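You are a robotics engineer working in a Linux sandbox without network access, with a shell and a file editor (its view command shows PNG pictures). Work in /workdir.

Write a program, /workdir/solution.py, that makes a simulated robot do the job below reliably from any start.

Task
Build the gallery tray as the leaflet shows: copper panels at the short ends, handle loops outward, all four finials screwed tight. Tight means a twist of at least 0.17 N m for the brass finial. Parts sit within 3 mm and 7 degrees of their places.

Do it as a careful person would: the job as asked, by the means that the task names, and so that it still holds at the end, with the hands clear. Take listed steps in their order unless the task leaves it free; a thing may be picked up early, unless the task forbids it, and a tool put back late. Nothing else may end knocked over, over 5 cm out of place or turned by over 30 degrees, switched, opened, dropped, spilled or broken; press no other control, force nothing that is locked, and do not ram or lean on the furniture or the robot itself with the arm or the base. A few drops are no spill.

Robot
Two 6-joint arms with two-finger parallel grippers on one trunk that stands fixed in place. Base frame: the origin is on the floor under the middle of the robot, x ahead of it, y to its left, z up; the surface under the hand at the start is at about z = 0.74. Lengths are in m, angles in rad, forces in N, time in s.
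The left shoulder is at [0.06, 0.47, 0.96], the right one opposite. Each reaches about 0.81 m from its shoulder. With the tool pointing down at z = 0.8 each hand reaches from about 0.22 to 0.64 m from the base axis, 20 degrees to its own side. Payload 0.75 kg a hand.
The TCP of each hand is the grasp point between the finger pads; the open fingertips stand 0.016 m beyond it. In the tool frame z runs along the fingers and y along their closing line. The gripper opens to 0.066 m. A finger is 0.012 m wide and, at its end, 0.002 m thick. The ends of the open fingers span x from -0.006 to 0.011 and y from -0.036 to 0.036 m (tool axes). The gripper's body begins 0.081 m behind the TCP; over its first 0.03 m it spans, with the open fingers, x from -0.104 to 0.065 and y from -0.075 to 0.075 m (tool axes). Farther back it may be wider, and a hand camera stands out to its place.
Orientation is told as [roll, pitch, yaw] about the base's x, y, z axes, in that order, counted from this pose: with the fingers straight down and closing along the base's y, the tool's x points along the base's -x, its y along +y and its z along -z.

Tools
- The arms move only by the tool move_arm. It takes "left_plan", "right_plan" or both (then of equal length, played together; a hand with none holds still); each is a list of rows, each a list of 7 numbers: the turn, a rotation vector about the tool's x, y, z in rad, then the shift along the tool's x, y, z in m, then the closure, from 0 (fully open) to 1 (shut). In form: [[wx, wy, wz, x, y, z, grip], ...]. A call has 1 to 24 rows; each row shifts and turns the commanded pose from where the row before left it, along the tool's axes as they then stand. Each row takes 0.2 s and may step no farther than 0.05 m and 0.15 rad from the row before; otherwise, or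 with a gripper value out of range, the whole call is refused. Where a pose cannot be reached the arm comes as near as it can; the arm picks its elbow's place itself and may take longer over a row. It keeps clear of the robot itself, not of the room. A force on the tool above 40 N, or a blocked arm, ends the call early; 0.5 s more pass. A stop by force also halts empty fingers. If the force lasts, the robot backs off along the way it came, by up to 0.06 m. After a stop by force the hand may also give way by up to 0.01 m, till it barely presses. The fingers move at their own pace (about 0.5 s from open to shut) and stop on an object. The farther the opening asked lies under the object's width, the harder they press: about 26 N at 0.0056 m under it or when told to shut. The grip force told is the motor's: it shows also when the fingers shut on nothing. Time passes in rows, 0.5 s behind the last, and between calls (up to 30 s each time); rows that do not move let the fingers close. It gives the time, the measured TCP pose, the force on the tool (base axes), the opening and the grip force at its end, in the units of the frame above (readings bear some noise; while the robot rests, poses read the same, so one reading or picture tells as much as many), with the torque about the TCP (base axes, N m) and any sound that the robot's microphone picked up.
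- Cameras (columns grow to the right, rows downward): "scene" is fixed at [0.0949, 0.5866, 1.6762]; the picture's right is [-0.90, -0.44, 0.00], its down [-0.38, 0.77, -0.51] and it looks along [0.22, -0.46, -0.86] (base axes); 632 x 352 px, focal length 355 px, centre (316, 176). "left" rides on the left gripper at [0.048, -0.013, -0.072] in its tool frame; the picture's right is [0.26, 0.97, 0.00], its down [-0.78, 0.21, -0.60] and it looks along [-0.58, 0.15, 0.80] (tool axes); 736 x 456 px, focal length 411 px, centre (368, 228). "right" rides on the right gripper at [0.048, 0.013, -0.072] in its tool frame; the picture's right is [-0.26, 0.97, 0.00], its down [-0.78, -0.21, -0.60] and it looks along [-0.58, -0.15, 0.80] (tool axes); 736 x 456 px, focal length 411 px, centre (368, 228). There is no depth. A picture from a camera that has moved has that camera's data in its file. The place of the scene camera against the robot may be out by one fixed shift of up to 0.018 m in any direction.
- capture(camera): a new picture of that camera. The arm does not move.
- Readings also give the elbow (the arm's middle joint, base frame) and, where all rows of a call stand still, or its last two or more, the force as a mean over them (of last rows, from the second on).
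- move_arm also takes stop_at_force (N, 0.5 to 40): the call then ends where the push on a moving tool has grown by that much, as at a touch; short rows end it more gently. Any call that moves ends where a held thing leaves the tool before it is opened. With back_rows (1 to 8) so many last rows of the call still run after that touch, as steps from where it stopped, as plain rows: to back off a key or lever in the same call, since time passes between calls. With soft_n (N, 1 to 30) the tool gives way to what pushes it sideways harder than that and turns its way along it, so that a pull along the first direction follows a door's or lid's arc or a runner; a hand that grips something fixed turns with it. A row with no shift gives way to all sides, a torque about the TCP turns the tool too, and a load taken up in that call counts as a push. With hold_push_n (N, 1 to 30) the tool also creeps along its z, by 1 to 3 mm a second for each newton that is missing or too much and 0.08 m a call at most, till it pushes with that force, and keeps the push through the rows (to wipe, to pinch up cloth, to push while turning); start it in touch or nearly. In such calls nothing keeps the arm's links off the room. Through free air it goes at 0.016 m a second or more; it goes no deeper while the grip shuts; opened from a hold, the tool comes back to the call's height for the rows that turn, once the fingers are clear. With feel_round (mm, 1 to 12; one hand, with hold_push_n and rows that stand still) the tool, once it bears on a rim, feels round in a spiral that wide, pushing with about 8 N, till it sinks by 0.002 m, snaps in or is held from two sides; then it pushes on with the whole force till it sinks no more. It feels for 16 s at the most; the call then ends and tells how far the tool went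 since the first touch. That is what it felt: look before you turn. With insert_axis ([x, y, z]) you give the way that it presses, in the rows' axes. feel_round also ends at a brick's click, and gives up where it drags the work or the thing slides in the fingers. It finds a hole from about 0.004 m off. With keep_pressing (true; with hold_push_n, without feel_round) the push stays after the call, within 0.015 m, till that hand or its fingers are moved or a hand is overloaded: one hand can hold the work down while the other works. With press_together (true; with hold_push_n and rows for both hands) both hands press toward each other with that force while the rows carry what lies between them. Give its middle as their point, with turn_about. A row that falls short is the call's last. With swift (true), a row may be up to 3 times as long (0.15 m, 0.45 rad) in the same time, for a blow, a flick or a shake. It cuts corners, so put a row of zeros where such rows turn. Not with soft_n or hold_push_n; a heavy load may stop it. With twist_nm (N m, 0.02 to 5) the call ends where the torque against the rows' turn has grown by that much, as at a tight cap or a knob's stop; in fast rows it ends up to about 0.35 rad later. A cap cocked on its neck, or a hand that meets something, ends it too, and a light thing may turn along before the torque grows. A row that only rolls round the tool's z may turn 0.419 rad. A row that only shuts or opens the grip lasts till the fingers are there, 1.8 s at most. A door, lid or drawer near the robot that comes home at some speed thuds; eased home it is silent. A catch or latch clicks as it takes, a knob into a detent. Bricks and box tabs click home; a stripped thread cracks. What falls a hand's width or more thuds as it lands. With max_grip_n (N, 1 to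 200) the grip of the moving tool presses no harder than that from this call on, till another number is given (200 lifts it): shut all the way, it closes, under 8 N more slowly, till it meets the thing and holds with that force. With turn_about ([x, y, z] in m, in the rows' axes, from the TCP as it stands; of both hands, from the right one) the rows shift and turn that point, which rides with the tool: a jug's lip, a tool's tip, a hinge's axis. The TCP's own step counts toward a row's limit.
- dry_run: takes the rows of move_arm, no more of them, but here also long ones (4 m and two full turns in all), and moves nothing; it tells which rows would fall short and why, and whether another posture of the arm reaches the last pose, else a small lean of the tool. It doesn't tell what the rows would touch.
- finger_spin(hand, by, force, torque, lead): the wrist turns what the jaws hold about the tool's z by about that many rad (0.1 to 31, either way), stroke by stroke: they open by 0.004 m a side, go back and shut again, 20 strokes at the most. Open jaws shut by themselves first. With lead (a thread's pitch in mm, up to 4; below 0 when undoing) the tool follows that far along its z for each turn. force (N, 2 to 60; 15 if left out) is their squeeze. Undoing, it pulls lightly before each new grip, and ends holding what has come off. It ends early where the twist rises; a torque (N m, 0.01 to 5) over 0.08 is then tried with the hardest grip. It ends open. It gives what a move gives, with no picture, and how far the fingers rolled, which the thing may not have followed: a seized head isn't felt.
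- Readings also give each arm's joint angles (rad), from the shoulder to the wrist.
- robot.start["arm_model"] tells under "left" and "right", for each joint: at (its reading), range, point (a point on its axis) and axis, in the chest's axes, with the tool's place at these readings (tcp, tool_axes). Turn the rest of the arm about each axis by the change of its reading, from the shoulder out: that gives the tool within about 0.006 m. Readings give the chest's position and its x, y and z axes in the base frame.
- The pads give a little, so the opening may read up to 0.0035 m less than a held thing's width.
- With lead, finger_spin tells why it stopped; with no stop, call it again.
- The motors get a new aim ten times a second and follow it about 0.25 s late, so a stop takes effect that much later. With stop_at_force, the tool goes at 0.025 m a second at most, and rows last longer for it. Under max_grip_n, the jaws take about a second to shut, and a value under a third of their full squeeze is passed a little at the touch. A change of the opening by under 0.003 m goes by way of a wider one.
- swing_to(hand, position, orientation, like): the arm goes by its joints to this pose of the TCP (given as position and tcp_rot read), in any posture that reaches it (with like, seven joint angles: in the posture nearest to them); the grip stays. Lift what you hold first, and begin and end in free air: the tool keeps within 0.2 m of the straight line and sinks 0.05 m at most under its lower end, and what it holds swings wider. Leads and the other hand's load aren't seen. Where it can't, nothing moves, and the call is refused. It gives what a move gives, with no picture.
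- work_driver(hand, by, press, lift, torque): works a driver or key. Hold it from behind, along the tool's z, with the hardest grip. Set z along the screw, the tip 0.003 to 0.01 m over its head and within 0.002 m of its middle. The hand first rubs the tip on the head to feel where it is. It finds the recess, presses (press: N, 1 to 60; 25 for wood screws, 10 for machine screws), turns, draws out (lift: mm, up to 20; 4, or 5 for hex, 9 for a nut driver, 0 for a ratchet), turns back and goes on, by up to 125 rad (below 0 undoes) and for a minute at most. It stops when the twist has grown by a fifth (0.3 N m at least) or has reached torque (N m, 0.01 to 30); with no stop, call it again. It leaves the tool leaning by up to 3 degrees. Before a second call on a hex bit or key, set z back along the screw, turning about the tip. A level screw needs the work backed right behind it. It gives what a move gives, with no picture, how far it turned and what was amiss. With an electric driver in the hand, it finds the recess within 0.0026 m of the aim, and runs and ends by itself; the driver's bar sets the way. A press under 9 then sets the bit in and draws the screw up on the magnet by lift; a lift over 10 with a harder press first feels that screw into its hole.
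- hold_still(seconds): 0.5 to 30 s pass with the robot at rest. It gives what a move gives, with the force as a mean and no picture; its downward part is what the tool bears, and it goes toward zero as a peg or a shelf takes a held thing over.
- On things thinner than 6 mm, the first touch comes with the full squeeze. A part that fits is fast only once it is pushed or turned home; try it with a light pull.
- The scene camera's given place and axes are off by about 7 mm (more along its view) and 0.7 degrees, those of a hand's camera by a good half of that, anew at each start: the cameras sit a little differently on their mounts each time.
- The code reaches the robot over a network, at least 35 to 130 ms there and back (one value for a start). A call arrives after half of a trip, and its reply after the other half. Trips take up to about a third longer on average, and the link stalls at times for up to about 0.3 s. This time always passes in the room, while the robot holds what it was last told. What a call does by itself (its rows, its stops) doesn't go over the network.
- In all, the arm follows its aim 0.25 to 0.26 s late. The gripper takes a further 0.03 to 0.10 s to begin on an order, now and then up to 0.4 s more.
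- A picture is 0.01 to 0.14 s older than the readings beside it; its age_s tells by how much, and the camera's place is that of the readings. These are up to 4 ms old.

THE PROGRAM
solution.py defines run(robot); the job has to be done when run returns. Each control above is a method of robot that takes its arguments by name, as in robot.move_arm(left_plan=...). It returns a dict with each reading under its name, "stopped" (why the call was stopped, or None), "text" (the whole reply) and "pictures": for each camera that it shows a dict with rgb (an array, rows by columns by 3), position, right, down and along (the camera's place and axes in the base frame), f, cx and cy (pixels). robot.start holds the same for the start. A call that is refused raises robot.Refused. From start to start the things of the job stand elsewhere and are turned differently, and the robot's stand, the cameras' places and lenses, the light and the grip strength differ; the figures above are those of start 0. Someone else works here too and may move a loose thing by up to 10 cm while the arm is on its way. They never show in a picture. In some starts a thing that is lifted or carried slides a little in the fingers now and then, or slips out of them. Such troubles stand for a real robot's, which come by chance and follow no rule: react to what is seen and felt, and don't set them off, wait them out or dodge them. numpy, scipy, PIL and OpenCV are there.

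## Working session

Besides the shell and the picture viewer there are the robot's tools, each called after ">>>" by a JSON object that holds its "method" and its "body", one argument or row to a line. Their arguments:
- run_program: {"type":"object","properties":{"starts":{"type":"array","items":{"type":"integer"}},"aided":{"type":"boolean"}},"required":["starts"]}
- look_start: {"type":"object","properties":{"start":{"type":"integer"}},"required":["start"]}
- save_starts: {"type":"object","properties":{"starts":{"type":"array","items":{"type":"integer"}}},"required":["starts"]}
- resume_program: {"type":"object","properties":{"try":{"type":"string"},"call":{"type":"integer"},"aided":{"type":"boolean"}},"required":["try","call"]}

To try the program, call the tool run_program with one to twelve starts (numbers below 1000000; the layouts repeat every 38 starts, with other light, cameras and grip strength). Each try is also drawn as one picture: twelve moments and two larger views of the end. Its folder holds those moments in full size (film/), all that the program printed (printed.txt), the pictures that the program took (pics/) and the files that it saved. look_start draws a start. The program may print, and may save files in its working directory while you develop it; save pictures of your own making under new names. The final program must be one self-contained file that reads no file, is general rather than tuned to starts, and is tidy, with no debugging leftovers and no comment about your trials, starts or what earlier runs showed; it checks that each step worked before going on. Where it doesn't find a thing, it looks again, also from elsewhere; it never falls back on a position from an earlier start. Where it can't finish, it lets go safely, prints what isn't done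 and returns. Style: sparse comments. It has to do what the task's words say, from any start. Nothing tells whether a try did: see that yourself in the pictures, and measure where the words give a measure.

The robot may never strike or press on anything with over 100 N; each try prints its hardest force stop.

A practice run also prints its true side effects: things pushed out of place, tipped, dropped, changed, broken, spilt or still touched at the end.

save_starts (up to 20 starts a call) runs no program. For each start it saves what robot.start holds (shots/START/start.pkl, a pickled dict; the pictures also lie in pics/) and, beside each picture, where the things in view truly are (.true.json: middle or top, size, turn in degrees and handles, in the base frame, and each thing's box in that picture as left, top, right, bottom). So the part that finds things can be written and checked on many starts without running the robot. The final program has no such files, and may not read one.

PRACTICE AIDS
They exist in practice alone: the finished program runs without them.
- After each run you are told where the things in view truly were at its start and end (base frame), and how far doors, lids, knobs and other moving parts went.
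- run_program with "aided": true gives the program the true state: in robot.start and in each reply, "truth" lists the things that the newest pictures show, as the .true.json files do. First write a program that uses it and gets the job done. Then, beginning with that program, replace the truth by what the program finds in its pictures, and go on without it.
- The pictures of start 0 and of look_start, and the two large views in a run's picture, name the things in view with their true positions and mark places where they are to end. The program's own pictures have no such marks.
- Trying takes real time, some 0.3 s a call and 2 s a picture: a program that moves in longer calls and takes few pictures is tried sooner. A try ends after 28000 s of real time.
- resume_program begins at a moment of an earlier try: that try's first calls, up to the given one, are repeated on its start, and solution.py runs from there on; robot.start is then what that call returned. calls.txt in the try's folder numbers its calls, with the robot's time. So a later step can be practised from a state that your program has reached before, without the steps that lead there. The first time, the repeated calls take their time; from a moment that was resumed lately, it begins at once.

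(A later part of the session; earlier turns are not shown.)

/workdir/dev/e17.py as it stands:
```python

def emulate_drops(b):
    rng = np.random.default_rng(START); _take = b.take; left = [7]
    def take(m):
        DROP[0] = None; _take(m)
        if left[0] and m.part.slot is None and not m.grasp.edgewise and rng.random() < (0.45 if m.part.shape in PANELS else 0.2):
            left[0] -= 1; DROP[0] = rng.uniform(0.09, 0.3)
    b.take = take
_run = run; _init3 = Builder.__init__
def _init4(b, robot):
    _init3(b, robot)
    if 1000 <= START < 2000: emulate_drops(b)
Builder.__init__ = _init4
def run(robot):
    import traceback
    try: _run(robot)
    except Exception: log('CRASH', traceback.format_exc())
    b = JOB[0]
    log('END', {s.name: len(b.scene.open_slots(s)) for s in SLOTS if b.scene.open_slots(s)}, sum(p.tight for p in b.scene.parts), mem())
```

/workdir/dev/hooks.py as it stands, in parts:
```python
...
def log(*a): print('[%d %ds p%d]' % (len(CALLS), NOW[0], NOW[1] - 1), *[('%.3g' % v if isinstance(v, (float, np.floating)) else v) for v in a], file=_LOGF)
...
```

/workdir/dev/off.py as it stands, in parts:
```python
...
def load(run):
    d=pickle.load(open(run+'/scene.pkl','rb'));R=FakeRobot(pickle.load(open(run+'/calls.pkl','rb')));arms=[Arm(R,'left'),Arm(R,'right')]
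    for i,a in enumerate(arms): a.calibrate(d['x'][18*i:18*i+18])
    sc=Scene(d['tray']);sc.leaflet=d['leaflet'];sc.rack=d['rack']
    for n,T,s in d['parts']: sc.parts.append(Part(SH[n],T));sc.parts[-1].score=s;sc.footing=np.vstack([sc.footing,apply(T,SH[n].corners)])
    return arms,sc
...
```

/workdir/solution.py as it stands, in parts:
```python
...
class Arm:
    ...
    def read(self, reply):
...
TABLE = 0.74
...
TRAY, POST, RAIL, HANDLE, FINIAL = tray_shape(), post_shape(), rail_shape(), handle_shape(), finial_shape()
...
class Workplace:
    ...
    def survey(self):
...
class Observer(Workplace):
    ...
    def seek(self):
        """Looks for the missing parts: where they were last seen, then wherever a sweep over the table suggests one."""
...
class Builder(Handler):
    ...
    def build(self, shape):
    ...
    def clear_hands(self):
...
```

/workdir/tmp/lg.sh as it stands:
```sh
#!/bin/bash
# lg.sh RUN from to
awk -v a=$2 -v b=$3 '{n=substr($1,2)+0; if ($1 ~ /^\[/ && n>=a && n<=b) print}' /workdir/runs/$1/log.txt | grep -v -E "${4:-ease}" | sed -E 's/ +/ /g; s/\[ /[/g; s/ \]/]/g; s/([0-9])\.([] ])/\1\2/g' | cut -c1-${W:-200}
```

```bash
cd /workdir; cat src/70_handle.py
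```

```text
# ---------------------------------------------------------------- handling the parts

PITCH = 0.001
TIGHT = 0.27
# Each try at a seat: how widely the load sways, and how far it is set off along its length.
TRIES = [(1, 0), (1.3, 0), (1.3, 0.0015), (1.3, -0.0015), (2, 0), (1.5, 0.003), (1.5, -0.003), (2.5, 0)]
# How high over its seat a part has to find a stud, a shoulder or a groove.
ENTRIES = {POST: [0.065, 0.038], BRASS: [0.04], COPPER: [0.04], RAIL: [0.025, 0.0075], HANDLE: [0.016, 0.009],
           FINIAL: [0.012]}


class Handler(Observer):
    def take(self, move):
        arm, part, grasp = move.arm, move.part, move.grasp
        part.pose = part.pose @ move.turn

        def at(height=0):
            T = part.pose @ grasp.pose
            up = Z - T[2, 1] * T[:3, 1]
            return shift(*height * up / up[2]) @ T

        over = part.shape.heights(part.pose)[1] + 0.022 - at()[2, 3]
        for _ in range(2):
            if part.slot is None:
                self.check_part(part, arm, at(), (part.middle + at()[:3, 3]) / 2)
            if not arm.reaches(at(), -0.003):
                raise Failed(f"the {part.shape.name} has to be taken another way")
            self.rise(arm)
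            arm.spread(max(grasp.opening, 0.036))
            with arm.attempt(at()):
                self.travel(arm, hover(at(over)))
                arm.get_in_step()
                arm.ease(at(over + 0.015), 0.02)
                arm.ease(at(over + 0.006))
            if part.slot is not None or self.see_part(arm.look(), part, 0.002):
                break
        with arm.attempt(at()):
            arm.spread(grasp.opening)
            arm.ease(at(over))
            arm.move(at(-0.003 * grasp.edgewise), 0.006)
            log('    at grasp', untwist(inv(at()) @ arm.tcp) * 1e3, arm.force)
            if (arm.tcp - at())[2, 3] > 0.002:
                arm.move(at(-min(0.004, (arm.tcp - at())[2, 3])))
            if (arm.tcp - at())[2, 3] > 0.005:
                raise Failed(f"the fingers do not get down to the {part.shape.name}")
            arm.seize(part, grasp, part.pose)
        for leaning in self.scene.neighbours(part, part.pose, 0.003):
            self.scene.lose(leaning)
        if part.shape in PANELS and abs(part.pose[2, 2]) > 0.98:
            self.see_taken_panel(arm.look())

    def hand_over(self, giver, move):
        """Passes a panel that is held by its edges to the other hand, which pinches it."""
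        taker = move.arm
        T, turn = meeting(giver, taker, move.grasp, self.scene.boxes(move.part))
        self.rise(giver)
        self.travel(giver, T)
        giver.check_grip()
        self.see_load(giver.look())

        def at(height):
            return giver.tcp @ giver.hold @ turn @ shift(z=height) @ move.grasp.pose

        try:
            taker.spread(0.03)
            taker.follow(taker.arc(taker.tcp, at(0.1)))
            taker.get_in_step()
            for height in 0.05, 0.04, 0.03:
                taker.ease(at(height), 0.02)
            taker.look()  # DEV
            taker.move(at(0), 0.006)
            taker.seize(move.part, move.grasp, giver.tcp @ giver.hold @ turn)
        except Failed:
            self.withdraw(taker)
            self.put_back(giver)
            raise
        move.part.pose = move.place()
        self.withdraw(giver)

    def withdraw(self, arm):
        self.busy, arm.part = arm, None
        arm.fingers(0.05)
        arm.move(arm.true_pose(arm.goal) @ shift(z=-0.08), 0.01)

    def put_back(self, arm):
        self.give(arm, self.scene.anchored(arm.part.pose))

    def carry(self, arm, to, on_tray):
        """Brings the held part over the pose to, by way of a pose that shows the tray; tells whether it is there."""
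        scene = self.scene
        T = to @ inv(arm.hold)
        T = hover(T, T[2, 3] - arm.part.shape.heights(to)[0])
        self.rise(arm)
        arm.check_grip()
        boxes = scene.boxes(arm.part)

        def worth(P):
            view = View(arm, arm.motors(P))
            edges = facing(view, scene.tray, TRAY.edges[::3], boxes + arm.part.shape.solid(P @ arm.hold))
            across = 1 - edges[view.shows(apply(scene.tray, edges[:, :3])), 3:5] ** 2
            return min(across.sum(0).min(), 30) - 50 * apart(P, T)

        drawn_back = [shift(*rot_z(yaw_of(T)) @ X * d) @ T for d in (-0.04, 0.04, 0.08, 0.12, 0.16, 0.2, 0.25)]
        self.travel(arm, max([T] + [P for P in drawn_back if on_tray and free_cost(arm, P, boxes) < np.inf], key=worth))
        arm.check_grip()
        pic = arm.look()
        self.see_load(pic)
        return self.see_tray(pic, to)

    def height_over(self, arm, to):
        middle = arm.part.shape.middle
        return (apply(arm.tcp @ arm.hold, middle) - apply(to, middle))[2]

    def thread(self, arm, place, entry, sway):
        """Lowers the load past an opening while the wrist sways it round; tells whether it went in."""
        T, end = place() @ inv(arm.hold), max(entry - 0.009, -0.002)
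        poses, size = [], np.array([1 / HAND, 1 / HAND, 0.5 / max(0.02, arm.part.shape.half[0])]) * sway
        for k, height in enumerate(np.linspace(entry + 0.002, entry - 0.004, 14)):
            turn = rot(size * [np.cos(1.1 * k), np.sin(1.1 * k), np.sin(0.7 * k)])
            poses.append(shift(z=height) @ T @ shift(z=-HAND) @ pose(turn) @ shift(z=HAND))
        arm.follow(arm.line(poses[0], 0.004) + poses[1:] + arm.line(shift(z=end) @ T, 0.002, poses[-1]))
        height = self.height_over(arm, place())
        log('    thread', entry * 1e3, (height - entry) * 1e3, (arm.tcp - T)[:2, 3] * 1e3, arm.force)
        return height < entry - (0.0028 if arm.part.shape is FINIAL else 0.0045) and norm((arm.tcp - T)[:2, 3]) < 0.006

    def enter(self, arm, place, entries, sway):
        """Lines the load up with its seat and lowers it there; where it catches, it is lifted out again."""
        def goal(height):
            return shift(z=height) @ place() @ inv(arm.hold)

        def sinks():
            for entry in entries:
                if not self.thread(arm, place, entry, sway):
                    return False
            if arm.part.shape is FINIAL:
                return True
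            for height in [*np.arange(entry - 0.016, 0.004, -0.013), -0.002]:
                arm.move(goal(height), 0.004)
                log('    sink', height * 1e3, self.height_over(arm, place()) * 1e3, (arm.tcp - goal(0))[:2, 3] * 1e3, arm.force)
                lag = 0.0055 if height < 0 else 0.004 if arm.part.shape in PANELS else 0.007
                if self.height_over(arm, place()) > height + lag:
                    return False
            return True

        arm.ease(goal(entries[0] + 0.018))
        arm.ease(goal(entries[0] + 0.012))
        arm.check_grip()
        pic = arm.look()
        self.see_load(pic)
        if not arm.reaches(goal(entries[0]), -0.008):
            raise Failed(f"the {arm.part.shape.name} has to be brought another way")
        if self.see_tray(pic, goal(0)) is False and self.scene.over_tray(place()[:3, 3]):
            self.line_up(arm, place)
            return False
        if self.height_over(arm, place()) < entries[0] + 0.008:
            arm.move(goal(entries[0] + 0.018))
        arm.ease(goal(entries[0] + 0.006))
        if sinks():
            return True
        arm.move(goal(entries[0] + 0.028), 0.008)
        return False

    def line_up(self, arm, place):
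        on_tray = self.scene.over_tray(place()[:3, 3])
        if not self.carry(arm, place(), on_tray) and on_tray:
            self.find_tray(arm)
        T = place() @ inv(arm.hold)
        T = hover(T, T[2, 3] - arm.part.shape.heights(place())[0])
        if apart(T, arm.tcp) > 0.01:
            self.travel(arm, T)

    def give(self, arm, place, slot=None):
        part, shape, target = arm.part, arm.part.shape, place()
        with arm.attempt(target @ arm.grasp.pose):
            self.line_up(arm, place)
            in_groove = shape in PANELS and abs(target[2, 2]) > 0.98 and shape.heights(target)[0] > TABLE + 0.005
            if slot is not None or in_groove:
                entries = [0.0475, 0.038] if shape is POST and not slot[0, 3] else ENTRIES[shape]
                self.insert(arm, place, entries if self.scene.over_tray(target[:3, 3]) else [0.01])
            else:
                arm.move(shift(z=-0.001) @ place() @ inv(arm.hold), 0.006)
        log('    seated', self.height_over(arm, place()) * 1e3, (arm.tcp @ arm.hold - place())[:2, 3] * 1e3, arm.force)
        arm.check_grip()
        if shape is FINIAL and slot is not None:
            part.tight = self.screw(arm, slot, 0.0068)
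        part.pose = place()
        arm.release()
        if slot is not None:
            self.check_seat(part, arm, slot)

    def insert(self, arm, place, entries):
        shape = arm.part.shape
        play = 0.0013 if shape in (POST, RAIL) else 0.001
        for sway, aside in TRIES:
            if self.enter(arm, lambda: place() @ shift(aside), entries, sway * play):
                return
            if aside < 0:
                self.line_up(arm, place)
        raise Failed(f"the {shape.name} does not go in")

    def check_seat(self, part, arm, slot):
        scene, part.slot = self.scene, None
        try:
            self.check_part(part, arm, arm.tcp, 0.8 * part.middle + 0.2 * scene.tray[:3, 3], 0.23, 0.002)
            if norm(part.middle - apply(scene.tray @ slot, part.shape.middle)) > 0.004:
                raise Failed(f"the {part.shape.name} does not sit in its place")
        except Failed:
            scene.lose(part)
            raise
        part.pose, part.slot = scene.tray @ slot, slot

    def pull_tray(self, step):
        """Slides the tray by a part that sits on its middle line; tells whether there was one to hold."""
        scene, options = self.scene, [(np.inf, None)]
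        for part in scene.riders():
            lever = (part.middle - scene.tray[:3, 3]) * [1, 1, 0]
            if part.slot is not None and norm(np.cross(lever, step)) < 0.01 * norm(step):
                planner = Planner(scene, self.arms, part.shape)
                move = planner.move(part, planner.source(part), [planner.place(shift(*step) @ part.pose, [])])
                options.append((move.cost + DETOUR * (lever @ step < 0), move))
        _, move = min(options, key=first)
        if not move:
            return False
        arm = move.arm
        log('PULL', step * 1e3, move.part.shape.name, move.cost, arm.name)
        self.find_tray(arm)
        self.take(move)
        before = arm.tcp
        try:
            arm.drag(step)
        finally:
            turn = yaw_of(arm.tcp @ inv(before))
            scene.move_tray(flat(*arm.tcp[:2, 3], 0, turn) @ shift(*-before[:2, 3]) @ scene.tray)
            arm.release()
        log('    pulled', (arm.tcp - before)[:3, 3] * 1e3, yaw_of(arm.tcp @ inv(before)) * 1e3)
        self.find_tray(arm)
        return True

    def slide(self, move):
        """Slides a part with the tips of the shut fingers."""
        _, part, arm, touch, step = move

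        def at(height=0):
            return shift(z=height) @ part.pose @ touch

        self.check_part(part, arm, at(), part.middle, 0.2 + 0.7 * part.shape.half[0])
        arm.spread(0)
        with arm.attempt(at()):
            self.travel(arm, hover(at(0.02)))
            arm.get_in_step()
            for height in 0.032, 0.023, 0.015:
                arm.ease(at(height), 0.02)
            arm.move(at(), 0.003)
            before = arm.tcp
            log('    pressed', (arm.tcp - at())[:3, 3] * 1e3, arm.force)
            arm.move(shift(*step) @ at(), 0.005)
        log('    slid', (arm.tcp - at())[:3, 3] * 1e3, arm.force)
        part.pose = shift(*(arm.tcp - before)[:2, 3]) @ part.pose
        arm.move(shift(z=0.008) @ arm.tcp, 0.002)
        if part.shape is RAIL:
            self.check_part(part, arm, arm.tcp, part.middle, 0.3, 0.012)
        else:
            self.scene.lose(part)

    def regrip(self, arm, slot, height, start):
        """Lets go of a finial, winds the wrist back to start and lines up anew; tells how high the finial stands."""
        arm.fingers(0.036)
        arm.move(shift(z=0.012) @ arm.true_pose(arm.goal))
        if not arm.in_step:
            arm.get_in_step()
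        arm.roll(start - arm.goal[5])
        pic = arm.look()
        self.see_tray(pic, self.scene.tray @ slot)
        T = shift(z=height) @ self.scene.tray @ slot
        fit = refit(pic, T, facing(pic, T, FINIAL.edges, FINIAL.solid(T)), T, np.array([3, 3, 0.01, 0.7, 0.7, 3]) * MM)
        log('    finial', fit.match, fit.x[3:] * 1e3, (height + fit.x[5]) * 1e3)
        if fit.match > 0.3:
            height, T = np.clip(height + fit.x[5] / 2, 0, 0.008), fit.pose
        T = tool([*T[:2, 3], TABLE + FLOOR + slot[2, 3] + height + 0.021], yaw_of(arm.true_pose(arm.goal)) + PI)
        T = T @ shift(-0.0012)
        arm.ease(shift(z=0.005) @ T)
        for _ in range(3):
            arm.ease(T)
            if apart(arm.tcp, T) < 0.002:
                break
        arm.spread(0)
        return height

    def tighten(self, arm):
        """Turns on in small steps with the full grip; tells whether the twist came up."""
        felt = [0]
        while arm.goal[5] < 1.5:
            stopped = arm.roll(0.08 if felt[-1] > 0.13 else 0.15, max_grip_n=200)
            felt.append(arm.twist)
            log('    tighten', arm.q[5], (arm.goal - arm.q)[5] * 1e3, arm.twist, arm.force, arm.gap * 1e3)
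            if stopped or not arm.holds():
                break
            if np.mean(felt[-2:]) > TIGHT:
                return True
        return False

    def screw(self, arm, slot, height):
        """Runs the held finial down its thread in light strokes, then tightens it; tells whether it is tight."""
        down = tight = False
        for stroke in range(18):
            try:
                if stroke or not -0.0005 < arm.hold[0, 3] < 0.0035:
                    height = self.regrip(arm, slot, height, -1 if down else -2.85)
                start = arm.q[5]
                if down:
                    tight, stopped = self.tighten(arm), False
                else:
                    stopped = arm.roll(2.85 - arm.goal[5], twist_nm=0.08, max_grip_n=9)
                    log('    stroke', arm.q[5], arm.twist, arm.force, arm.gap * 1e3, (arm.tcp - self.scene.tray @ slot)[:3, 3] * 1e3)
            except Failed as trouble:
                log('    SCREW TROUBLE', trouble)
                continue
            if tight or not arm.holds():
                break
            height = max(0, height - PITCH * (arm.q[5] - start) / 2 / PI)
            down = not down and height < (0.0025 if stopped else 0.0001)
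        arm.spread(arm.gap + 0.004)
        arm.roll(0, max_grip_n=200)
        return tight

    def fasten(self, part):
        """Screws down a finial that stands on its stud."""
        planner = Planner(self.scene, self.arms, FINIAL)
        seat = planner.place(part.pose, self.scene.boxes(part), part.slot)
        move = planner.move(part, seat, [seat])
        log_move(self, move)
        self.find_tray(move.arm)
        self.take(move)
        part.tight = self.screw(move.arm, part.slot, 0.003)
        move.arm.release()
        self.check_seat(part, move.arm, part.slot)
```

```bash
cd /workdir; cat src/20_arm.py; sed -n 245,262p runs/024_start224/calls.txt | cut -c1-220; wc -l runs/024_start224/calls.txt; ls runs/024_start224/pics | wc -l; cat runs/024_start224/printed.txt
```

```text
# ---------------------------------------------------------------- arms

SAG = np.array([0, -0.0025, -0.0025, -0.010, -0.006, 0])
FRICTION = np.array([0.0022, 0.0145, 0.0075, 0.0024, 0.003, 0.0024])
REVERSAL = np.array([0.0015, 0.003, 0.003, 0.0015, 0.0015, 0.0015])
OPEN = 0.066


class Arm:
    """One arm. Its methods take true poses and allow for calibration, sag and friction."""

    def __init__(self, robot, name):
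        self.robot, self.name = robot, name
        self.side = 1 if name == "left" else -1
        start = robot.start
        self.shoulder = np.round(np.add(start["arm_model"][name]["point"][1], start["chest position"]), 3)
        self.read(start)
        data = start["pictures"][name]
        self.mount = pose((inv(self.reading) @ camera_pose(data))[:3, :3], (0.04835, -0.0128 * self.side, -0.07235))
        self.camera_bias = data["position"] - (self.reading @ self.mount)[:3, 3]
        self.lens = data["f"], np.array([data["cx"], data["cy"]]) - 0.5, np.array(np.shape(data["rgb"])[1::-1])
        self.calibrate(np.zeros(18))
        self.aim = self.reading
        self.goal = self.q
        self.trend = np.zeros(6)
        self.trim = np.zeros(6)
        self.grip = 0.0
        self.part = self.grasp = self.hold = self.first_hold = None
        self.in_step = False
        self.setbacks = []

    def calibrate(self, errors):
        """Takes six joint offsets, the twist of the arm's foot and the twist of its camera."""
        self.offsets = errors[:6]
        self.foot = shift(*self.shoulder) @ twist(errors[6:12]) @ shift(*-self.shoulder)
        self.to_foot = inv(self.foot)
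        self.eye = self.mount @ twist(errors[12:])

    def read(self, reply):
        n = self.name
        R = Rotation.from_euler("xyz", reply[n + "_tcp_rot"]).as_matrix() @ DOWN
        self.reading = pose(R, reply[n + "_position"])
        self.q = inverse(self.shoulder, self.reading)
        self.gap = reply[n + "_finger_gap"]
        self.force = np.array(reply[n + "_ft_force"])
        self.twist = -np.dot(reply[n + "_torque"], R[:, 2])
        self.reply = reply

    def true_pose(self, q):
        return self.foot @ forward(self.shoulder, q + self.offsets)

    @property
    def tcp(self):
        return self.true_pose(self.q)

    def motors(self, T):
        return inverse(self.shoulder, self.to_foot @ T) - self.offsets

    def stretch(self, T):
        return norm((self.to_foot @ T)[:3] @ [0, 0, -HAND, 1] - self.shoulder)

    def reaches(self, T, spare=0.0):
        if not 0.13 < self.stretch(T) < REACH - spare:
            return False
        q = self.motors(T)
        return bool((q > Q_MIN).all() and (q < Q_MAX).all())

    def command(self, q):
        self.trend = np.clip(self.trend + (q - self.goal) / REVERSAL, -1, 1)
        self.goal = q
        ask = q + SAG * gravity(q) + FRICTION * self.trend + self.trim
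        return forward(self.shoulder, np.clip(ask, Q_MIN - 0.07, Q_MAX + [0, 0.02, 0.07, 0.07, 0.07, 0.07]))

    def send(self, aims):
        rows = []
        for T in aims:
            n = int(max(apart(self.aim, T) / 0.0495, angle(self.aim, T) / 0.149)) + 1
            for step in [blend(self.aim, T, (i + 1) / n) for i in range(n)]:
                rows.append([*untwist(inv(self.aim) @ step).tolist(), float(self.grip)])
                self.aim = step
        for i in range(0, len(rows), 24):
            self.read(self.robot.move_arm(**{self.name + "_plan": rows[i:i + 24]}))
            if self.reply["stopped"]:
                break
        if self.reply["stopped"] or apart(self.tcp, self.true_pose(self.goal)) > 0.03:
            self.lose_step()
            raise Failed(self.reply["stopped"] or f"the {self.name} arm fell short")
        if "out of reach" in self.reply["text"]:
            self.lose_step()

    def lose_step(self):
        self.aim, self.goal, self.in_step = self.reading, self.q, False
        self.trend, self.trim = np.zeros(6), -SAG * gravity(self.q)

    def get_in_step(self, T=None):
        """An absolute move in free air, after which the commanded pose is known again."""
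        self.trim = self.trim / 2 * self.in_step
        aim = self.command(self.goal if T is None else self.motors(T))
        turn = Rotation.from_matrix(aim[:3, :3] @ DOWN).as_euler("xyz")
        try:
            self.read(self.robot.swing_to(hand=self.name, position=aim[:3, 3].tolist(), orientation=turn.tolist(),
                                          like=self.reply[self.name + "_joint angles"]))
            self.aim, self.in_step = aim, True
        except self.robot.Refused:
            self.send([aim])

    def follow(self, poses):
        self.send([self.command(self.motors(T)) for T in poses])

    def line(self, T, step=0.02, start=None):
        A = self.true_pose(self.goal) if start is None else start
        n = int(max(apart(A, T) / step, angle(A, T) / 0.12)) + 1
        return [blend(A, T, (i + 1) / n) for i in range(n)]

    def move(self, T, step=0.02):
        self.follow(self.line(T, step))

    def arc(self, A, B):
        """Poses from A to B by way of the joints, never lower than the straight line."""
        a, b = self.motors(A), self.motors(B)
        path, last = [], A
        for u in np.linspace(0, 1, 241)[1:-1]:
            T = self.true_pose(a + u * (b - a))
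            T[2, 3] = max(T[2, 3], A[2, 3] + u * (B[2, 3] - A[2, 3]))
            if apart(last, T) > 0.035 or angle(last, T) > 0.115:
                path.append(T)
                last = T
        return path + [B]

    def ease(self, T, step=0.01):
        """A short move in free air; what it misses by trims the moves that follow."""
        poses, self.goal = self.line(T, step), self.q
        self.follow(poses)
        self.trim = np.clip(self.trim + 0.35 * (self.goal - self.q), -0.012, 0.012)
        log('    ease', (self.tcp - T)[:3, 3] * 1e3, (self.q - self.goal) * 1e3, self.trim * 1e3)

    def drag(self, step):
        """A slow move against friction; what the joints lag by is added to their aim."""
        trim, poses = self.trim, self.line(shift(*step) @ self.true_pose(self.goal), 0.003)
        for T in poses:
            self.follow([T])
            log('    drag', (self.tcp - T)[:3, 3] * 1e3, self.trim * 1e3, self.force)
            if norm(self.force) > 30:
                break
            self.trim = np.clip(self.trim + 0.6 * (self.goal - self.q), -0.08, 0.08)
        self.trim, self.goal = trim, self.q
        self.follow([self.tcp])

    def spread(self, gap):
        """Sets the opening for the next move."""
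        self.grip = float(np.clip(1 - gap / OPEN, 0, 1))

    def fingers(self, gap):
        self.spread(gap)
        self.send([self.aim])

    def holds(self):
        return max(0.001, self.grasp.width - 0.0035) < self.gap < self.grasp.width + 0.002

    def check_grip(self):
        if not self.holds():
            raise Failed(f"the {self.part.shape.name} is not in the fingers")

    def seize(self, part, grasp, T):
        """Shuts the fingers on the part at T; it lines up with the pads."""
        self.fingers(0)
        miss = untwist(inv(self.tcp) @ T @ grasp.pose)
        log('    gap', self.gap * 1e3, miss * 1e3)
        self.part, self.grasp = part, grasp
        self.hold = self.first_hold = twist(miss * [0, 1, 0, 1, 0, 1]) @ inv(grasp.pose)
        self.check_grip()

    def release(self):
        self.part = None
        with suppress(Failed):
            self.fingers(self.grasp.opening if self.holds() else self.gap + 0.005)

    @contextmanager
    def attempt(self, T):
        """Notes where a step fails, so that later plans shun that pose. A slip says nothing against it."""
        loaded = self.part
        try:
            yield
        except Failed:
            if not loaded or self.holds():
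                self.setbacks.append(T)
            raise

    def roll(self, turn, step=0.41, **limits):
        """Sets the fingers, then turns the last joint alone; returns why it was stopped, if it was."""
        n = int(np.ceil(abs(turn) / step))
        rows = [[0, 0, float(turn) / n if i else 0, 0, 0, 0, self.grip] for i in range(n + 1)]
        self.read(self.robot.move_arm(**{self.name + "_plan": rows}, **limits))
        self.aim, self.goal = self.aim @ flat(0, 0, 0, turn), self.goal + np.r_[0, 0, 0, 0, 0, turn]
        if self.reply["stopped"]:
            self.lose_step()
        return self.reply["stopped"]

    def look(self):
        time.sleep(0.35)  # lets the arm come to rest
        data = self.robot.capture(camera=self.name)["pictures"][self.name]
        self.reading = shift(*-self.camera_bias) @ camera_pose(data) @ inv(self.mount)
        self.q = inverse(self.shoulder, self.reading)
        return Picture(data, self)
245 423.1 s move_arm
246 427.0 s move_arm
247 427.4 s capture
248 431.1 s move_arm
249 436.1 s move_arm
250 436.5 s capture
251 443.5 s move_arm
252 443.9 s capture
253 448.2 s move_arm
254 451.1 s move_arm
255 451.5 s capture
256 454.5 s move_arm
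257 458.4 s move_arm
258 458.8 s capture
259 462.7 s move_arm
260 468.2 s move_arm
261 468.7 s capture
262 478.0 s move_arm
1000 runs/024_start224/calls.txt
802
Stopped: a post could not be found. Not done: 1 x post, 4 x brass panel, 2 x copper panel, 2 x rail, 2 x handle, 4 x finial
```

```bash
cd /workdir; cat tmp/g8.py; cat > dev/e18.py <<'EOF'

def run(robot):
    import traceback
    robot.start = pickle.load(open('/workdir/shots/224/start.pkl', 'rb'))
    b = Builder(robot)
    try:
        b.survey()
        b.scene.leads.append(np.array([0.22, 0.22, TABLE]))
        b.seek()
        global PATIENCE
        PATIENCE = 12
        b.build(POST)
    except Exception: log('CRASH', traceback.format_exc())
    b.clear_hands()
EOF
cat src/*.py dev/hooks.py dev/e18.py > solution.py; sed -n 200,244p runs/024_start224/calls.txt | tr '\n' ';'
```

```text
import sys,glob,json,cv2,os,numpy as np
run=sys.argv[1];P=np.array(eval(sys.argv[2]));lo,hi=int(sys.argv[3]),int(sys.argv[4]);ims=[]
for f in sorted(glob.glob('runs/%s/pics/*t.json'%run),key=lambda g:int(os.path.basename(g).split('_')[0])):
    n=int(os.path.basename(f).split('_')[0]);d=json.load(open(f))
    if not lo<=n<=hi: continue
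    v=P-d['position'];c=np.array([v@d['right'],v@d['down'],v@d['along']]);uv=c[:2]/c[2]*411+[368,228]
    if 0<c[2]<.4 and 0<uv[0]<736 and 0<uv[1]<300:
        im=cv2.getRectSubPix(cv2.imread(f[:-4]+'png'),(160,160),tuple(uv.tolist()));cv2.putText(im,str(n),(3,15),0,.5,(0,255,255),1);ims.append(im)
print(len(ims));ims=ims[:40];ims+=[ims[0]*0]*(-len(ims)%8)
cv2.imwrite('tmp/a.png',np.vstack([np.hstack(ims[i:i+8]) for i in range(0,len(ims),8)]))
200 327.9 s move_arm;201 328.9 s move_arm;202 330.3 s move_arm;203 331.5 s move_arm;204 332.4 s move_arm;205 334.4 s move_arm;206 335.7 s move_arm;207 336.2 s capture;208 340.3 s move_arm;209 340.8 s capture;210 342.0 s move_arm;211 342.8 s swing_to;212 343.9 s move_arm;213 344.7 s move_arm;214 345.1 s capture;215 346.0 s move_arm;216 347.6 s move_arm;217 348.5 s move_arm;218 350.9 s move_arm;219 351.9 s move_arm;220 354.8 s move_arm;221 355.2 s capture;222 357.2 s move_arm;223 357.7 s capture;224 362.8 s move_arm;225 363.3 s capture;226 368.8 s move_arm;227 371.6 s move_arm;228 372.0 s capture;229 379.8 s move_arm;230 380.3 s capture;231 383.8 s move_arm;232 387.5 s move_arm;233 387.9 s capture;234 391.6 s move_arm;235 395.2 s move_arm;236 395.6 s capture;237 399.2 s move_arm;238 403.7 s move_arm;239 404.1 s capture;240 413.1 s move_arm;241 415.0 s move_arm;242 415.5 s capture;243 419.4 s move_arm;244 419.8 s capture;
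```

>>> {"method": "resume_program", "body": {
  "try": "024_start224",
  "call": 255,
  "aided": true
}}

```text
start 224: the program ran to its end; ended at 901 s after 216 calls; force stops 0; side effects: none; picture: runs/026_start224/film.png
truly, at the start (base frame, m): oblong tray middle [0.361, 0.053, 0.777], turned -91.0 degrees; grooved post middle [0.343, 0.456, 0.76], turned -19.0 degrees; grooved post middle [0.212, 0.379, 0.76], turned -162.0 degrees; grooved post middle [0.571, 0.43, 0.76], turned -10.0 degrees; grooved post middle [0.551, 0.257, 0.76], turned 67.0 degrees; grooved post middle [0.34, 0.287, 0.76], turned -61.0 degrees; grooved post middle [0.222, 0.227, 0.76], turned 108.0 degrees; brass panel middle [0.472, 0.421, 0.772], turned -13.0 degrees; brass panel middle [0.456, 0.35, 0.772], turned -13.0 degrees; brass panel middle [0.448, 0.315, 0.772], turned -13.0 degrees; brass panel middle [0.432, 0.245, 0.772], turned -13.0 degrees; copper panel middle [0.464, 0.385, 0.772], turned -13.0 degrees; copper panel middle [0.44, 0.28, 0.772], turned -13.0 degrees; wooden rail middle [0.219, 0.032, 0.744], turned -82.0 degrees; wooden rail middle [0.503, 0.063, 0.744], turned -84.0 degrees; loop handle middle [0.292, -0.19, 0.752], turned -95.0 degrees
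truly, at the end (base frame, m): oblong tray middle [0.361, 0.053, 0.777], turned -91.0 degrees; grooved post middle [0.302, 0.18, 0.77], turned -92.0 degrees; grooved post middle [0.298, 0.055, 0.77], turned 88.0 degrees; grooved post middle [0.426, 0.177, 0.77], turned -2.0 degrees; grooved post middle [0.295, -0.07, 0.77], turned -1.0 degrees; grooved post middle [0.423, 0.052, 0.77], turned -1.0 degrees; grooved post middle [0.42, -0.073, 0.77], turned -1.0 degrees; brass panel middle [0.472, 0.421, 0.772], turned -13.0 degrees; brass panel middle [0.456, 0.35, 0.772], turned -13.0 degrees; brass panel middle [0.448, 0.315, 0.772], turned -13.0 degrees; brass panel middle [0.432, 0.245, 0.772], turned -13.0 degrees; copper panel middle [0.464, 0.385, 0.772], turned -13.0 degrees; copper panel middle [0.44, 0.28, 0.772], turned -13.0 degrees; wooden rail middle [0.219, 0.032, 0.744], turned -82.0 degrees; wooden rail middle [0.503, 0.063, 0.744], turned -84.0 degrees; loop handle middle [0.292, -0.19, 0.752], turned -95.0 degrees
```

```bash
cd /workdir; cp tmp/final_024.py solution.py; bash tmp/lg.sh 026_start224 0 400 'ease|tray|guess post$' | head -90
```

```text
[39 522s p17] calibrated 18 38.2 [362.1 54.5 1544.5] [-27.4 0.9 0.4 81.2 -14.3 -25.9] [8.4 0.8 -1.4 -25.9 -4.7 -17.5]
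[102 609s p47] leaflet (array([627.1, 64.5]), np.float64(-2.0)) 28 {'post': 5, 'brass panel': 0, 'copper panel': 0, 'rail': 0, 'handle': 0, 'finial': 0}
[104 643s p48] INSPECT [220 220 760]
[113 665s p51] found post 106 0.722 [303.3 180.9 770] [0 0 10] SEATED
[113 665s p51] found post 59.4 0.577 [188.1 202.5 750] [10 0 0] 
[115 683s p52] guess post 44.6 [424.5 53 770]
[115 683s p52] INSPECT [424.5 53 760]
[122 698s p55] found post 131 0.646 [424.8 52.7 770] [0.1 0 10] SEATED
[122 698s p55] found post 53.1 0.665 [427.9 177.6 770] [0 0 10] SEATED
[125 719s p56] guess post 47.8 [296.7 -69.6 770]
[125 719s p56] INSPECT [296.7 -69.6 760]
[134 744s p59] found post 118 0.703 [296.6 -68.9 770] [0 0 10] SEATED
[134 744s p59] MOVE post 0.601 left [213.8 381.2 760.2] [299.5 56 750] t-10 x0 w20/36 
[137 756s p60] part 71 0.64 0.92 [-0 -0 -1.4 -0.1 -0.4 0.1]
[142 761s p61] part 92 0.829 0.92 [0 0 -0.2 0.3 -0.2 -0.3]
[144 764s p61] at grasp [3.1 1.8 1.3 0.2 0 0.2] [1 -0.2 0.9]
[145 765s p61] gap 19.6 [-1.2 -1.8 -1.4 -0.2 -0.1 -0.4]
[148 772s p62] load 56 55 0.622 [-2.1 9.1 -9.8 0 0 -0.3] 7.96
[151 774s p63] load 60 59 0.667 [-1.8 9.1 -5.7 -0 0.1 -0.3] 7.61
[153 780s p63] thread 47.5 -8.48 [0.4 -0.3] [-0.4 0.2 -1]
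[154 784s p63] thread 38 -7.87 [-0.2 -0.1] [-1.1 -0.6 0.2]
[155 785s p63] reply move_arm {'stopped': 'stopped in row 2 (left hand): the held thing left the tool; the commanded pose is now the measured one', 'stopped in row 2 (left hand)': 'the held thing left
[155 785s p63] TROUBLE stopped in row 2 (left hand): the held thing left the tool; the commanded pose is now the measured one
[160 790s p64] INSPECT [284.4 113 760]
[168 809s p67] found post 149 0.681 [299.7 55.9 769.9] [0 0 10] SEATED
[168 809s p67] MOVE post 11.7 left [188.1 202.5 750] [325 0 760] t65 x-7 w20/28 RELAY
[171 825s p68] part 37 0.607 0.896 [-17.7 -0 -0 -0.1 -0.3 -0.5]
[176 831s p69] part 22 0.579 0.896 [14.5 0 0 -0.5 0.2 0.1]
[178 834s p69] at grasp [-2 0 -3.1 0.6 -0.3 -0.3] [-0.9 0.8 1.1]
[179 835s p69] gap 19.2 [-0.2 1.9 1.3 -0 1.1 0.3]
[182 840s p70] load 5 12 0.279 [-0.1 -23.3 -2.7 2.4 -0.5 2.6] 41.2
[183 844s p70] seated 4.73 [5.4 0.5] [2 0.9 5.7]
[184 845s p70] MOVE post 5.61 left [335.4 16.8 760.2] [421.1 -72.3 750] t-38 x0 w20/36 
[188 855s p71] part 61 0.513 0.92 [68.9 0 0 -0.1 2.2 5.2]
[193 861s p72] part 52 0.547 0.92 [-4.1 0 0 0.1 -0.5 2.1]
[195 864s p72] at grasp [4.6 -2.4 2.9 -0.2 -1.2 0.4] [-1.8 1.7 0.9]
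[196 865s p72] gap 19.2 [-3.4 2.2 -2.7 0.2 -0.4 -0.4]
[200 874s p73] load 32 57 0.919 [0.9 -29.4 -2.4 -1.1 -0 2.2] 30.6
[203 876s p74] load 29 59 0.922 [1.4 -20.3 -2.8 -1.1 -0 2.4] 30.6
[205 882s p74] thread 65 -9.99 [-0.6 1.2] [-2 0.1 0]
[206 887s p74] thread 38 -7.92 [-0.3 0.3] [0 -0.7 1.1]
[207 888s p74] sink 22 23.8 [-0.2 0.5] [0.1 -0.9 1.2]
[208 889s p74] sink 9 11.7 [-0.2 0.3] [0 0 2.3]
[209 890s p74] sink -2 0.802 [-0 0.1] [-1.6 1.2 1.7]
[209 890s p74] seated 0.802 [-0.2 0] [-1.6 1.2 1.7]
[213 894s p75] part 72 0.706 0.92 [0 0 -2.1 0.1 0.4 -0.1]
```

```bash
cd /workdir; sed -i 's/rng.uniform(0.09, 0.3)/rng.uniform(0.05, 0.3)/' dev/e17.py; cat src/*.py dev/hooks.py dev/e17.py > solution.py; python3 -c "import ast;ast.parse(open('solution.py').read())"; rm -rf tmp/src_027; cp -r src tmp/src_027
```

```text
(no output)
```

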